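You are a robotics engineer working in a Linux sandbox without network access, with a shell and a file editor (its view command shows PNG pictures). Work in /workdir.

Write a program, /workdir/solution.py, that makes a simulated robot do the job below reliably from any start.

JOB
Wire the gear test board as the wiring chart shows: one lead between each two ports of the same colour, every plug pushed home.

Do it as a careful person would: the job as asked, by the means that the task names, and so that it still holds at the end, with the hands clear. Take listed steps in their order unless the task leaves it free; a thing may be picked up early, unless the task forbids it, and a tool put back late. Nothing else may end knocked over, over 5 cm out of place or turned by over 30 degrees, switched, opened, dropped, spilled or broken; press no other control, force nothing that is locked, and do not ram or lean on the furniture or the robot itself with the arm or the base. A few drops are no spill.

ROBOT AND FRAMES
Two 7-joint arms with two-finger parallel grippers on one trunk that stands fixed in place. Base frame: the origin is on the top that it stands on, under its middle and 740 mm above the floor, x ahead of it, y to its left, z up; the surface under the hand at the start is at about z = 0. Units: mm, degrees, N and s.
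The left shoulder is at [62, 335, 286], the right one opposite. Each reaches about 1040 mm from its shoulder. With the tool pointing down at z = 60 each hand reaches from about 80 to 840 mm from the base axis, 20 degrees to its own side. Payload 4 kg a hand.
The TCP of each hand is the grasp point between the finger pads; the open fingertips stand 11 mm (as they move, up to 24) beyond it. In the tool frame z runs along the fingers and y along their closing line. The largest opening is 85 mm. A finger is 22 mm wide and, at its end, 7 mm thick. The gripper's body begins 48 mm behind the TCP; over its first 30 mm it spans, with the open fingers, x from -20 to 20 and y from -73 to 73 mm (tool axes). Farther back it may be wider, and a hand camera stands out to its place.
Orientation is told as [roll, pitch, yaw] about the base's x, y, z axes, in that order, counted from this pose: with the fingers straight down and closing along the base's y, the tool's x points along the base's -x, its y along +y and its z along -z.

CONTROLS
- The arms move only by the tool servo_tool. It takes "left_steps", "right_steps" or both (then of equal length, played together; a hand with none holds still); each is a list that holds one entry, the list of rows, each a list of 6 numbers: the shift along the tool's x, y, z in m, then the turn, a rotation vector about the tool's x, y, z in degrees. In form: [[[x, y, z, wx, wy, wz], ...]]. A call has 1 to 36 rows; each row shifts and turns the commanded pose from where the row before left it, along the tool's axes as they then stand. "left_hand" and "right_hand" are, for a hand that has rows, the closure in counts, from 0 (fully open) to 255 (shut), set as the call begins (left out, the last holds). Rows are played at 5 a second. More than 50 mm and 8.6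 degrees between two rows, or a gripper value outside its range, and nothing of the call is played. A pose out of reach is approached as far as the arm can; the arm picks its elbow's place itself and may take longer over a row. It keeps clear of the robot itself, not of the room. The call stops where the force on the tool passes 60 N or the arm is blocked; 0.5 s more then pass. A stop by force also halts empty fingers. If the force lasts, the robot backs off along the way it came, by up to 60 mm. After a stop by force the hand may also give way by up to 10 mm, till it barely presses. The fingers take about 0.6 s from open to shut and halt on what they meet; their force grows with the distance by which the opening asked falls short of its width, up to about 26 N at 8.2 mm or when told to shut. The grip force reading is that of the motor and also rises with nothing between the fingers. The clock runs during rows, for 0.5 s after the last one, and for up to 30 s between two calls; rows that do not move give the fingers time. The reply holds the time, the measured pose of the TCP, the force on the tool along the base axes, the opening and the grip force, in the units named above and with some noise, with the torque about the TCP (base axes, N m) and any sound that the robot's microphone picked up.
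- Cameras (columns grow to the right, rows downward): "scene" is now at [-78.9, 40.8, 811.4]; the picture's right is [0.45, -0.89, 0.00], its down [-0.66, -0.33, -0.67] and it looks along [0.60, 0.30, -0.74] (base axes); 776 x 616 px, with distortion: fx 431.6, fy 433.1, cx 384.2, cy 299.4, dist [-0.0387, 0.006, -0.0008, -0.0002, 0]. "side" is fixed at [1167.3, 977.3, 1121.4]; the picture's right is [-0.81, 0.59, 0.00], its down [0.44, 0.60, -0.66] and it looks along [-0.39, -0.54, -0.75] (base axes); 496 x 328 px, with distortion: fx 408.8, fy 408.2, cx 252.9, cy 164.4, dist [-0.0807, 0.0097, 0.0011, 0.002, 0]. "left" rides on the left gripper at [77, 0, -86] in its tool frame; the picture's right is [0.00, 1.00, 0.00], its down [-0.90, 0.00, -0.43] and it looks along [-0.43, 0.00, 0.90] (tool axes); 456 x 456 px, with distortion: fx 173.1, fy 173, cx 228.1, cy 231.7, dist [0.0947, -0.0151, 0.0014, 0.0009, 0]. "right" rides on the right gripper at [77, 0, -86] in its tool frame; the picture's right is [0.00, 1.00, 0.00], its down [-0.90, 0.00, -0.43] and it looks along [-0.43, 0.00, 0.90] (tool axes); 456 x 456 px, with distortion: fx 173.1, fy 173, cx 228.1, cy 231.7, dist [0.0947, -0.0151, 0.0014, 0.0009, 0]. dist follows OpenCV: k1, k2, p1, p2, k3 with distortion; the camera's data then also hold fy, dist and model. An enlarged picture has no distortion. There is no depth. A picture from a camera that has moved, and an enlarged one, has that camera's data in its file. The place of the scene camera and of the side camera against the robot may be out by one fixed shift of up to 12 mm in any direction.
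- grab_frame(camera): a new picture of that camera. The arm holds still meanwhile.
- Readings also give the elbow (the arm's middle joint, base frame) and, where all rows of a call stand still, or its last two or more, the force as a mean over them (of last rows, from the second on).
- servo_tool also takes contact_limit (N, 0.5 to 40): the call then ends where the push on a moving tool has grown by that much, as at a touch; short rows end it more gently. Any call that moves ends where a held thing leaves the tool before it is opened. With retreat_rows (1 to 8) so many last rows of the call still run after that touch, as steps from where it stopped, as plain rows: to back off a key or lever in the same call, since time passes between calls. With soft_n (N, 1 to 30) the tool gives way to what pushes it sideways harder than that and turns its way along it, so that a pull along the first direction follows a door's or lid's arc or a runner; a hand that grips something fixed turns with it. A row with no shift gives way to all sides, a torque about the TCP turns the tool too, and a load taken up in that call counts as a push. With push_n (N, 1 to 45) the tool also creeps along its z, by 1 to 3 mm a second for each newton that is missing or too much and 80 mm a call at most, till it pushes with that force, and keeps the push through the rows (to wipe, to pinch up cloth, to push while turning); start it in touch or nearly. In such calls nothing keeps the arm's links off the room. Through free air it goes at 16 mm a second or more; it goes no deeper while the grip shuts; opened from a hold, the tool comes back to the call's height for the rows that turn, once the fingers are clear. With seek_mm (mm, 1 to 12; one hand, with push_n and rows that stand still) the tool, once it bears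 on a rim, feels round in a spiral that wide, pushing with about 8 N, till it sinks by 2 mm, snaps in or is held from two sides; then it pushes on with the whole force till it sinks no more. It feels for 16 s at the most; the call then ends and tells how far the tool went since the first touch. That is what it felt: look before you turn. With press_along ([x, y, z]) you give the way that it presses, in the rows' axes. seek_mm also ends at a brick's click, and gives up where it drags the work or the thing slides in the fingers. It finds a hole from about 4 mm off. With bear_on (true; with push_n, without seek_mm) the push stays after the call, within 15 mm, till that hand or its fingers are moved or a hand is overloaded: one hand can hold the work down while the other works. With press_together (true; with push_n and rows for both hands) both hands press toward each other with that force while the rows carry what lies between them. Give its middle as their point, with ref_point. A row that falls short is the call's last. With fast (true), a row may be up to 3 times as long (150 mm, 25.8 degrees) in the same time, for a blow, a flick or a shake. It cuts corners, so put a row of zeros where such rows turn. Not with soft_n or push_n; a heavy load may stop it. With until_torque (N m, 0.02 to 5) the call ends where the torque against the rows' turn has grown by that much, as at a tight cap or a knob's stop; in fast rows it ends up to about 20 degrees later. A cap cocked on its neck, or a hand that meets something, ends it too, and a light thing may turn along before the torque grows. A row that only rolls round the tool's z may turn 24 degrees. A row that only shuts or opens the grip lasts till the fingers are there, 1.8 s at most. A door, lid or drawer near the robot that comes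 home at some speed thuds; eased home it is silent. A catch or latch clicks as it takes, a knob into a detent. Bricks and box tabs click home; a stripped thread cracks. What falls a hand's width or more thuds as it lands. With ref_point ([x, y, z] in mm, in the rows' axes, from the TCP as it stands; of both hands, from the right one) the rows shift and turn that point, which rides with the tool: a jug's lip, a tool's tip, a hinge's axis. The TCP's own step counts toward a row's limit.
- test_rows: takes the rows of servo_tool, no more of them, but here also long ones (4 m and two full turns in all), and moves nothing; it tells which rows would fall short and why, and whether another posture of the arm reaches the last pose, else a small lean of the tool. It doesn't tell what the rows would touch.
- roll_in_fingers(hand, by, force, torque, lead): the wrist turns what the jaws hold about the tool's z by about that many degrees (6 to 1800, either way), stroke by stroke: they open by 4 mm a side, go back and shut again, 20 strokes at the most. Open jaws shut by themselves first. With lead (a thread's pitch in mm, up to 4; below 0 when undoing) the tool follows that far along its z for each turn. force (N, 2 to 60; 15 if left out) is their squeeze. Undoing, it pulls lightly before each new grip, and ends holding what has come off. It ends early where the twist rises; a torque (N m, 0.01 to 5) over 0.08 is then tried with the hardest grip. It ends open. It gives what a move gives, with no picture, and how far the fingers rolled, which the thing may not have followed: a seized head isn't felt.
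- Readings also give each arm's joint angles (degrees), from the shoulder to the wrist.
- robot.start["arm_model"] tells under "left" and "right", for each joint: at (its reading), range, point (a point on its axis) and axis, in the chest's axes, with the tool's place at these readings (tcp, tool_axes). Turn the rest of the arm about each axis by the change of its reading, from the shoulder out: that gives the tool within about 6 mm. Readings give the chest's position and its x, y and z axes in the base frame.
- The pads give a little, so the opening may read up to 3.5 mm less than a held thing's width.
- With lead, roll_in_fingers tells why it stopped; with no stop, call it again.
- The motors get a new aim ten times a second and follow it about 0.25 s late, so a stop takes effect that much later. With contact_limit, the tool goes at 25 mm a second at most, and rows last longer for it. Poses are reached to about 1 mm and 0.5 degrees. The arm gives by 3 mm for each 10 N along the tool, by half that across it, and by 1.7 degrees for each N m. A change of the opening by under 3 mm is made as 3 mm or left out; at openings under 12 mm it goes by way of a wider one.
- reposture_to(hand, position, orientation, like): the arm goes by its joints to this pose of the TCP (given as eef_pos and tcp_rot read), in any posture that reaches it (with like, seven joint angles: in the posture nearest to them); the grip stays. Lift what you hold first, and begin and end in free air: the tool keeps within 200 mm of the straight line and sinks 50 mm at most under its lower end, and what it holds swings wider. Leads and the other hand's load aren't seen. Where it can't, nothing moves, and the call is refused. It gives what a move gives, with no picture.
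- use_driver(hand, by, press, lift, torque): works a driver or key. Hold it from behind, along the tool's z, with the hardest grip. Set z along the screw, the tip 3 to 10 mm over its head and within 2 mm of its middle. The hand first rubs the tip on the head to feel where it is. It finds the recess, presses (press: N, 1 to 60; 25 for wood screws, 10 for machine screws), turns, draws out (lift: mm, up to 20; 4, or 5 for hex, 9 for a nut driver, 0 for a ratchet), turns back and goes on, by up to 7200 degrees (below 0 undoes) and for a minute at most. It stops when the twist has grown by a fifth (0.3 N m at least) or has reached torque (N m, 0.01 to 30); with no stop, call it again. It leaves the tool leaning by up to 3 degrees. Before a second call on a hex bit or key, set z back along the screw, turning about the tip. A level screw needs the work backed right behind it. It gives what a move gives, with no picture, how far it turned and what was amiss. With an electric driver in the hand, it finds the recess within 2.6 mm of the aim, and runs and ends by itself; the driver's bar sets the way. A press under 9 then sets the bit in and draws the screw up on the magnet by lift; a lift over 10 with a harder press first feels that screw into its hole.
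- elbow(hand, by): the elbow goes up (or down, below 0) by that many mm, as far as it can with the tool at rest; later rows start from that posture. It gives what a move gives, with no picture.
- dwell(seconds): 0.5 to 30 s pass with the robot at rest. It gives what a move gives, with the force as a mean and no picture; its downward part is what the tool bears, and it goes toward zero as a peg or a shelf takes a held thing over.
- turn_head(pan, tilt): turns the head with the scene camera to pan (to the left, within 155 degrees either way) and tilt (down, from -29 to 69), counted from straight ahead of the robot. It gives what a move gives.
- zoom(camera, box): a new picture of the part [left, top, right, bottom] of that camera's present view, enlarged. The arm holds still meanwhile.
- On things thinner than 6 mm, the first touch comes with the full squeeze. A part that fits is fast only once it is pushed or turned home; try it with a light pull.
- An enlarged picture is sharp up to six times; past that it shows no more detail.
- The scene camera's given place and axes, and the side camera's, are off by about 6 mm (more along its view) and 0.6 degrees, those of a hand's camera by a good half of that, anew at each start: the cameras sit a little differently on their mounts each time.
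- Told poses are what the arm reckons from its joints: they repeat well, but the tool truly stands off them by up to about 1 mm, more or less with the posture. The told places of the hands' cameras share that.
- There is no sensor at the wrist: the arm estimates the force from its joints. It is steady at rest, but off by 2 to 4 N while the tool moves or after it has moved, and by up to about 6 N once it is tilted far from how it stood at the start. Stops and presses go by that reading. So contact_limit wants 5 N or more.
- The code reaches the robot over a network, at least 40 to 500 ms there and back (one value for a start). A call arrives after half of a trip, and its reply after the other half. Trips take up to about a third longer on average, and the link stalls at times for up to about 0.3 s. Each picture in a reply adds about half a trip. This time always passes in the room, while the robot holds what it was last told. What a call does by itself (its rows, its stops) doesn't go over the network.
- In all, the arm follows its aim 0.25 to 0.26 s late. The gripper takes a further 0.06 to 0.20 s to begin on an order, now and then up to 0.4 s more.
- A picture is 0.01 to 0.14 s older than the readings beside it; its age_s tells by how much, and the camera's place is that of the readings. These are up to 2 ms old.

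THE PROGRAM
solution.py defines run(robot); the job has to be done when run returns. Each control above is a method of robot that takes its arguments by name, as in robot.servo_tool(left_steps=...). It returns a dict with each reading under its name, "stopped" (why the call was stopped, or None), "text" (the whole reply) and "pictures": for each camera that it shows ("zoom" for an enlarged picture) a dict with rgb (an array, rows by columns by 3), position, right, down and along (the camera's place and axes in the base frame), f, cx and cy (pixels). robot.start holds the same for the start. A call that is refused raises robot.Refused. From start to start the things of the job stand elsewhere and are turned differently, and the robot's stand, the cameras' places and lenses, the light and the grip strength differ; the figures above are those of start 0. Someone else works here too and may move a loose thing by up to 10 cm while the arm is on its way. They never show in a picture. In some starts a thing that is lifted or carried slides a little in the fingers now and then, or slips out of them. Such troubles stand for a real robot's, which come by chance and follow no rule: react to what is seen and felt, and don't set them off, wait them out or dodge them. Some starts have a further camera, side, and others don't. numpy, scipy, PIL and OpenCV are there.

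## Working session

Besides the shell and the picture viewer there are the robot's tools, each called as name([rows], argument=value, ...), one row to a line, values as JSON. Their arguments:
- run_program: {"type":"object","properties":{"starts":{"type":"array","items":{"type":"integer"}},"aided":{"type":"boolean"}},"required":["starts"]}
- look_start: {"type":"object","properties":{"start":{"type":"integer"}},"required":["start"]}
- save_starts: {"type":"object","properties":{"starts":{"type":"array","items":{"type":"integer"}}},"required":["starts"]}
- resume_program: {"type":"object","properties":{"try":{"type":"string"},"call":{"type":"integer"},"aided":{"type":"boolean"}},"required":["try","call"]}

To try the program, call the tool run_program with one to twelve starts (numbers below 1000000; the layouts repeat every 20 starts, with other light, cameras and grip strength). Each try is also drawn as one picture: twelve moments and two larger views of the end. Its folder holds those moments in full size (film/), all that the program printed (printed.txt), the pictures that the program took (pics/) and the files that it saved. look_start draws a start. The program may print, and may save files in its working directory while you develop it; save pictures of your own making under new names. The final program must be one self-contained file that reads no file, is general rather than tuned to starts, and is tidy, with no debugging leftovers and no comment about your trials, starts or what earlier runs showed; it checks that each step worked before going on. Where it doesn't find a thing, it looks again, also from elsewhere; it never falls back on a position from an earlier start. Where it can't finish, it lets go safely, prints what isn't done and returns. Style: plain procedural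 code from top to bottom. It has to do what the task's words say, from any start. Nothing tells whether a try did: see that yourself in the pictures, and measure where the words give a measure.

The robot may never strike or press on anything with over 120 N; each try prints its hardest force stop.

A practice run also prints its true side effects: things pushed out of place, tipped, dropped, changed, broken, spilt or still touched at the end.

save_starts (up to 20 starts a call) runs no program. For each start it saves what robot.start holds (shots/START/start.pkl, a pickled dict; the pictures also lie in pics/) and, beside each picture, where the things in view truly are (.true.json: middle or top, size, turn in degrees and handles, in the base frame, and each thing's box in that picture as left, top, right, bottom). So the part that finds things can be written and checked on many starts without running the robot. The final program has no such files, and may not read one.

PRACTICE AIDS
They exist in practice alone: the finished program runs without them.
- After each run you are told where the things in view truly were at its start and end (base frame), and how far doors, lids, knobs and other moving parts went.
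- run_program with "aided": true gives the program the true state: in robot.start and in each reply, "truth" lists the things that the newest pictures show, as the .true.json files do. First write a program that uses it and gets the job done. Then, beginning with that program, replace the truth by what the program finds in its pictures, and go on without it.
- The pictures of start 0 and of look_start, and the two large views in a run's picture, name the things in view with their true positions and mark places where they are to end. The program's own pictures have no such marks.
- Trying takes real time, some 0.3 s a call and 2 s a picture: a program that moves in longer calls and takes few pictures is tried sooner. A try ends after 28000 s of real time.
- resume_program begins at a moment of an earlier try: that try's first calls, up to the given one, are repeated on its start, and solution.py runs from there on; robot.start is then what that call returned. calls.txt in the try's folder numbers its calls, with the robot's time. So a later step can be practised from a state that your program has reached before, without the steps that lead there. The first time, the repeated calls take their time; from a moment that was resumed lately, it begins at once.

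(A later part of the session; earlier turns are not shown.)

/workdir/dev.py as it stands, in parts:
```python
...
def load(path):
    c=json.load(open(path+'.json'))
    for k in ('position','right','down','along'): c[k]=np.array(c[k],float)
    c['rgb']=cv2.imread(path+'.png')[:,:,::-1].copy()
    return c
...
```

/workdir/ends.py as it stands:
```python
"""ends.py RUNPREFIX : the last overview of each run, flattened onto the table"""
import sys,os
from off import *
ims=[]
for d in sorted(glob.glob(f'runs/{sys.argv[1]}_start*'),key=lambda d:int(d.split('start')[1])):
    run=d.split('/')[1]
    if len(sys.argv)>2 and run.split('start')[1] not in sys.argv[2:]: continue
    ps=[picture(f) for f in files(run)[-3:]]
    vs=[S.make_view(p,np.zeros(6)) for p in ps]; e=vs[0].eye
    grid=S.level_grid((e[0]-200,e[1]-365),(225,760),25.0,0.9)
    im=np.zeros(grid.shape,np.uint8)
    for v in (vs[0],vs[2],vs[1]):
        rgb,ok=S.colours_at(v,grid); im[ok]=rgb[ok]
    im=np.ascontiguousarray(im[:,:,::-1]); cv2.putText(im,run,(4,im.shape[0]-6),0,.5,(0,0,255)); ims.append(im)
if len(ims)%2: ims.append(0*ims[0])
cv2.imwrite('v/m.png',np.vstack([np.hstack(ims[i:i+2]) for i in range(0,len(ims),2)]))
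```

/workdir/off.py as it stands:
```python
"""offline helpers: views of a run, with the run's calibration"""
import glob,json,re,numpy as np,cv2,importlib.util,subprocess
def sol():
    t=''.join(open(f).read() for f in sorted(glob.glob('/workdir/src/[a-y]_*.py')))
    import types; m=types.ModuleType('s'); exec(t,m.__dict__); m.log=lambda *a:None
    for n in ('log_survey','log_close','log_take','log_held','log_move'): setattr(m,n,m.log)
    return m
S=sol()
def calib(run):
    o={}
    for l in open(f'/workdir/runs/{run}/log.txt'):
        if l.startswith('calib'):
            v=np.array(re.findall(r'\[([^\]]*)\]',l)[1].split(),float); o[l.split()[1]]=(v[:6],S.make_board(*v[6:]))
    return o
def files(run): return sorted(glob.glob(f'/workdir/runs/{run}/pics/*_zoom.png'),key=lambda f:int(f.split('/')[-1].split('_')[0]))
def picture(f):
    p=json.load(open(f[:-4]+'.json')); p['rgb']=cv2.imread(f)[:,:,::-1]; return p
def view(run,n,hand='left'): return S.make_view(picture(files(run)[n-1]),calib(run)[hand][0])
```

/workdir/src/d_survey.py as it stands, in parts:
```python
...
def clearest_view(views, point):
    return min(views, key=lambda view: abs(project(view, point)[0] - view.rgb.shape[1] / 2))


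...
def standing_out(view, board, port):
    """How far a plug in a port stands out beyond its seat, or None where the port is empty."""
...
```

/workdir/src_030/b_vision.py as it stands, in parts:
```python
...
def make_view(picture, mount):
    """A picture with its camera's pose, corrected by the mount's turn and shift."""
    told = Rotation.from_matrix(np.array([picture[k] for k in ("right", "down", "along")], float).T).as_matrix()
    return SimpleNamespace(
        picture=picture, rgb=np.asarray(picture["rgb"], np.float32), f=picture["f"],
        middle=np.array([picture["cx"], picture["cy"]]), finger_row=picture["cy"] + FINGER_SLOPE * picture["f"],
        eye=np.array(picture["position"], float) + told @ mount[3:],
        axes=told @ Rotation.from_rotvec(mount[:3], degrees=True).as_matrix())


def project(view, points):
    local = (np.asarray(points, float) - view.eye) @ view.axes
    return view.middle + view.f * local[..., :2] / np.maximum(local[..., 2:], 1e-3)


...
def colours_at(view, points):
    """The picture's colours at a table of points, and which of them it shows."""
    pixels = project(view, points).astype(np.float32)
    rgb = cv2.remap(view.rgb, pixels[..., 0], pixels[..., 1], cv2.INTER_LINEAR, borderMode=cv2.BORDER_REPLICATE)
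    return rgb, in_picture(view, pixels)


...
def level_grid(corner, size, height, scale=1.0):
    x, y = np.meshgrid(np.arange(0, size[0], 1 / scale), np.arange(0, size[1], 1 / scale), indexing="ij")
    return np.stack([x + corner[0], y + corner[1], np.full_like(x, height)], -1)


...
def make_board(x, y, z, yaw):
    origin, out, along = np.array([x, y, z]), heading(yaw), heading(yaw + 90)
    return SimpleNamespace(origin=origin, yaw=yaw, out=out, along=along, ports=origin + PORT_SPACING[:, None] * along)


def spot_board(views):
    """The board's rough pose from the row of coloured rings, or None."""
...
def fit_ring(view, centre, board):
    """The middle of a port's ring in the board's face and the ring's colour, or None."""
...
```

View /workdir/v/m1.png

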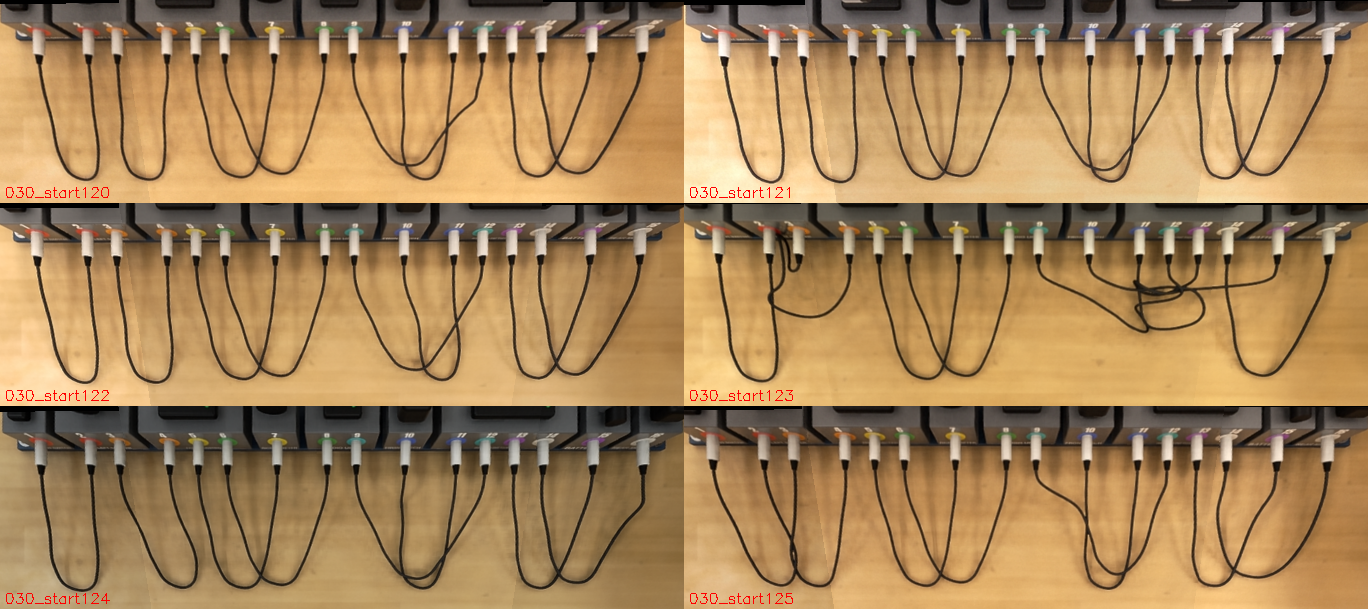

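View /workdir/v/m2.png

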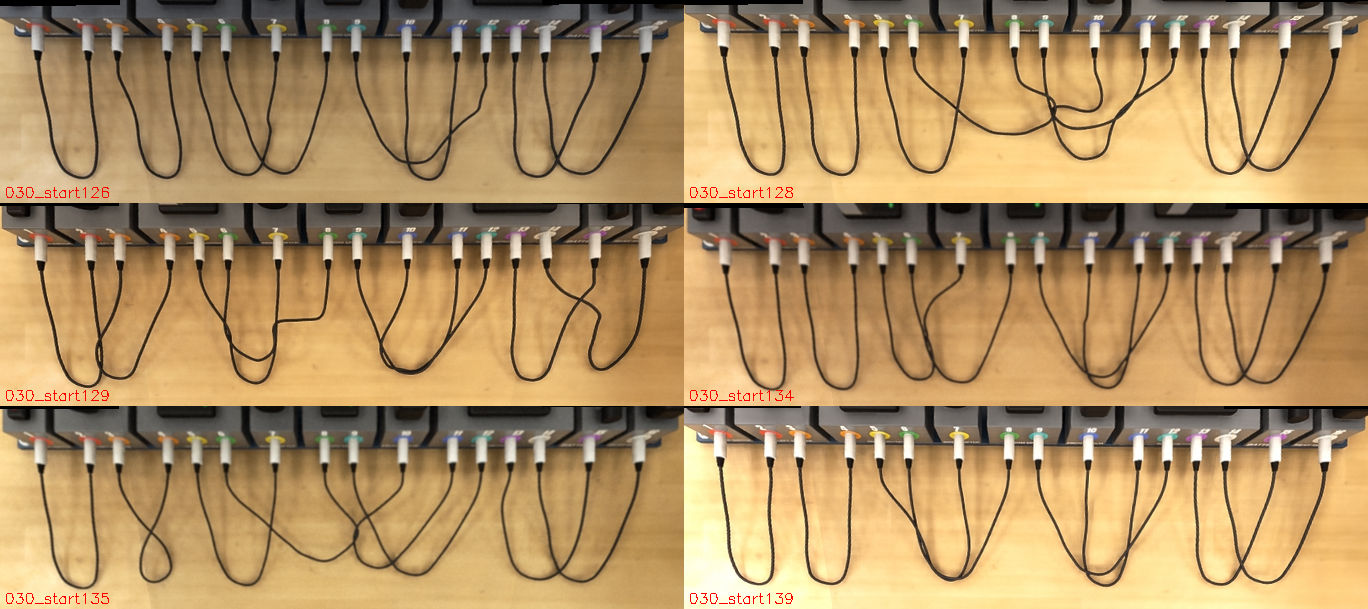

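```bash
cd /workdir && head -20 runs/030_start123/calls.txt | cut -c1-220; ls runs/030_start123/film; for d in runs/030_start*; do echo $d $(grep -c . $d/calls.txt) ; done; cut -d' ' -f3- runs/030_start*/calls.txt | grep -i -E "stop|thud|slip|left the|fell|drop" | cut -c1-200 | head
```

```text
1 2.2 s servo_tool
2 4.4 s servo_tool
3 11.8 s reposture_to
4 20.1 s reposture_to
5 21.7 s servo_tool
6 21.8 s zoom
7 21.9 s zoom
8 24.8 s servo_tool
9 24.8 s zoom
10 26.8 s servo_tool
11 26.9 s zoom
12 29.8 s servo_tool
13 29.9 s zoom
14 31.8 s servo_tool
15 31.9 s zoom
16 33.6 s servo_tool
17 33.7 s zoom
18 35.4 s servo_tool
19 39.0 s servo_tool
20 42.8 s servo_tool
00_0s.png
01_45s.png
02_75s.png
03_112s.png
04_164s.png
05_211s.png
06_298s.png
07_373s.png
08_520s.png
09_719s.png
10_800s.png
11_893s.png
runs/030_start120 504
runs/030_start121 511
runs/030_start122 522
runs/030_start123 643
runs/030_start124 536
runs/030_start125 516
runs/030_start126 533
runs/030_start128 589
runs/030_start129 557
runs/030_start134 545
runs/030_start135 524
runs/030_start139 627
```

View /workdir/runs/030_start123/film.png

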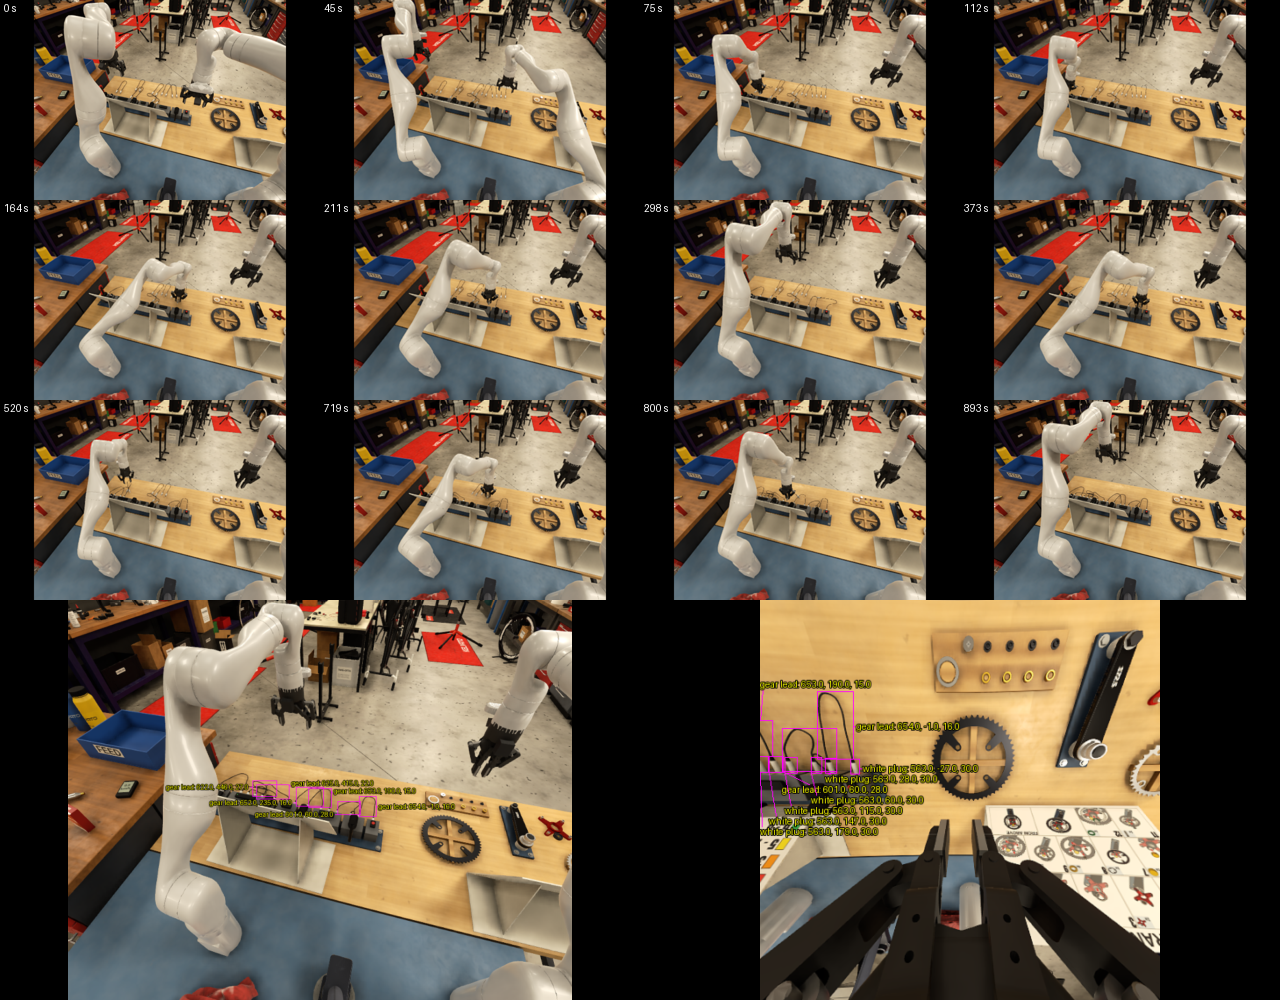

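```bash
cd /workdir && cat > seq.py <<'E'
"""seq.py RUN first last [y0 y1 scale cols]: successive overviews of a run"""
import sys
from off import *
run=sys.argv[1]; fs=files(run)
js=[json.load(open(f[:-4]+'.json')) for f in fs]
ov=[i for i in range(len(fs)-2) if js[i]['position'][2]>380 and all(np.linalg.norm(np.subtract(js[i]['position'],js[i+k]['position']))<1 for k in (1,2))]
print(len(ov),'overviews')
a,b=int(sys.argv[2]),int(sys.argv[3])
y0,y1,sc,cols=(list(map(float,sys.argv[4:8])) if len(sys.argv)>4 else (-150,620,.85,2)); cols=int(cols)
ims=[]
for n,i in list(enumerate(ov))[a:b]:
    vs=[S.make_view(picture(f),np.zeros(6)) for f in fs[i:i+3]]
    e=S.make_view(picture(fs[ov[0]]),np.zeros(6)).eye
    grid=S.level_grid((e[0]-200,y0),(330,y1-y0),15.0,sc)
    im=np.zeros(grid.shape,np.uint8)
    for v in (vs[0],vs[2],vs[1]):
        rgb,ok=S.colours_at(v,grid); im[ok]=rgb[ok]
    im=np.ascontiguousarray(im[:,:,::-1]); cv2.putText(im,str(n),(4,im.shape[0]-6),0,.6,(0,0,255),2); ims.append(im)
while len(ims)%cols: ims.append(0*ims[0])
cv2.imwrite('v/m.png',np.vstack([np.hstack(ims[i:i+cols]) for i in range(0,len(ims),cols)]))
E
python seq.py 030_start123 0 30 230 700 0.75 4
```

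```text
19 overviews
```

View /workdir/v/m.png

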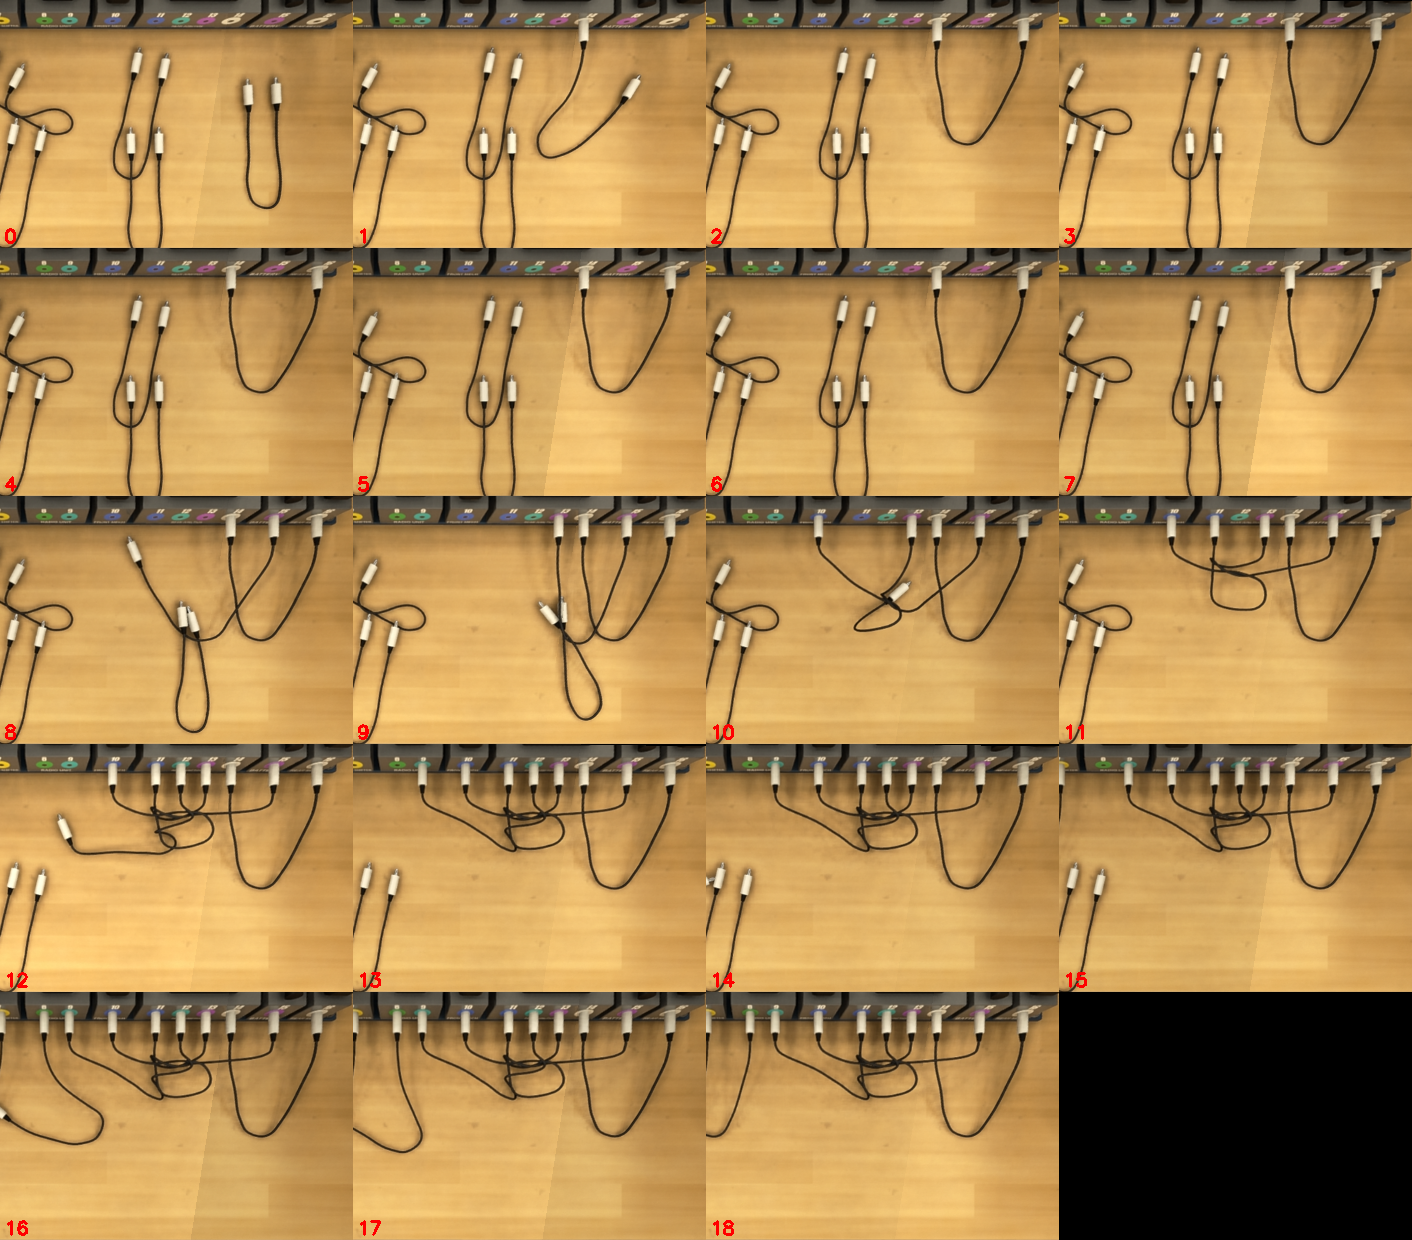

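```bash
cd /workdir && cat > gaps.py <<'E'
"""gaps.py RUNPREFIX : how far each plug stands out in the last overview (calibration refitted from the run's pictures)"""
import sys
from off import *
from scipy.optimize import least_squares
for d in sorted(glob.glob(f'runs/{sys.argv[1]}_start*'),key=lambda d:int(d.split('start')[1])):
    run=d.split('/')[1]; fs=files(run); z=np.zeros(6)
    board=S.spot_board([S.make_view(picture(f),z) for f in fs[:2]])
    sight=[]
    for f in fs[2:7]:
        v=S.make_view(picture(f),z)
        for port,c in enumerate(board.ports):
            r=S.fit_ring(v,c,board)
            if r: sight.append((v,port,S.project(v,r[0])))
    def err(g):
        b=S.make_board(*g[6:]); vs={id(v):S.make_view(v.picture,g[:6]) for v,_,_ in sight}
        m=[(S.project(vs[id(v)],b.ports[p])-px)/v.f*np.linalg.norm(b.ports[p]-v.eye)/0.3 for v,p,px in sight]
        return np.concatenate([np.ravel(m),g[:3]/.5,g[3:6]/4,[(g[8]-30)/.3]])
    g=least_squares(err,[*z,*board.origin,board.yaw],loss='soft_l1').x; b=S.make_board(*g[6:])
    vs=[S.make_view(picture(f),g[:6]) for f in fs[-3:]]
    gp=[S.standing_out(S.clearest_view(vs,b.ports[p]),b,p) for p in range(16)]
    js=[json.load(open(f[:-4]+'.json')) for f in fs]
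    nov=sum(js[i]['position'][2]>380 and all(np.linalg.norm(np.subtract(js[i]['position'],js[i+k]['position']))<1 for k in (1,2)) for i in range(len(fs)-2))
    m=np.median([x for x in gp if x is not None])
    print(run,'overviews',nov,'median %.1f'%m,' '.join('None' if x is None else '%4.1f'%(x-m) for x in gp))
E
python gaps.py 030
```

```text
030_start120 overviews 18 median 0.1  0.4  0.1  0.1  0.1  0.1 -0.1 -0.1  0.1  0.1 -0.1 -0.1 -0.1 -0.1 -0.1 -0.1  0.1
030_start121 overviews 16 median -0.3  0.2  0.2  0.2 -0.0  0.0 -0.2  0.0 -0.0  0.0 -0.0  0.0 -0.2 -0.2 -0.2 -0.2  0.0
030_start122 overviews 18 median 0.7  0.2  0.2  0.2 -0.0 -0.0 -0.2  0.0 -0.2  0.0  0.0 -0.0  0.5 -0.0 -0.0 -0.0  0.2
030_start123 overviews 19 median 0.2  0.2  0.0  0.2  0.2 -0.0 -0.2  0.2  0.0 -0.0  0.0  0.0 -0.2 -0.2 -0.0 -0.0 -0.0
030_start124 overviews 19 median -0.6 -0.2 -0.2 -0.2 -0.5  0.0 -0.0 -0.0  0.0 -0.2  0.2 -0.0  0.5  0.2  0.5  0.2  0.5
030_start125 overviews 15 median 0.5  0.1  0.1  0.1 -0.1 -0.4 -0.1 -0.4 -0.4 -0.4 -0.4 -0.1  0.9  0.9  0.9  0.9  1.1
030_start126 overviews 16 median -0.0  0.2  0.2  0.2 -0.0  0.2 -0.0 -0.0 -0.0 -0.3 -0.0 -0.3  0.3  0.0  0.0 -0.2  0.0
030_start128 overviews 19 median 0.2  0.5  0.5  0.2  0.2  0.2 -0.0  0.0 -0.2 -0.0 -0.0 -0.0 -0.2  0.0  0.0 -0.2 -0.2
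030_start129 overviews 19 median -0.6  0.5  0.5  0.5  0.2 -0.0 -0.0 -0.0 -0.0 -0.0 -0.0  0.0 -0.2 -0.2  0.5  0.0  0.0
030_start134 overviews 18 median 0.5  0.4  0.1  0.4  0.1  0.4  0.1  0.4  0.1 -0.1 -0.1 -0.1 -0.4 -0.4 -0.4 -0.4 -0.4
030_start135 overviews 17 median 0.4  0.7  0.5  0.5  0.5  0.2 -0.0 -0.0 -0.0 -0.0  0.2 -0.2 -0.2 -0.2  0.0  0.0 -0.2
030_start139 overviews 21 median 0.2  0.5  0.2  0.5  0.2  0.2  0.2  0.0 -0.0 -0.0 -0.0  0.0 -0.0 -0.0 -0.0 -0.0 -0.0
```

```bash
cd /workdir; md5sum solution.py
```

```text
43d0a675a1fb2a30700bd131eec2a66b  solution.py
```

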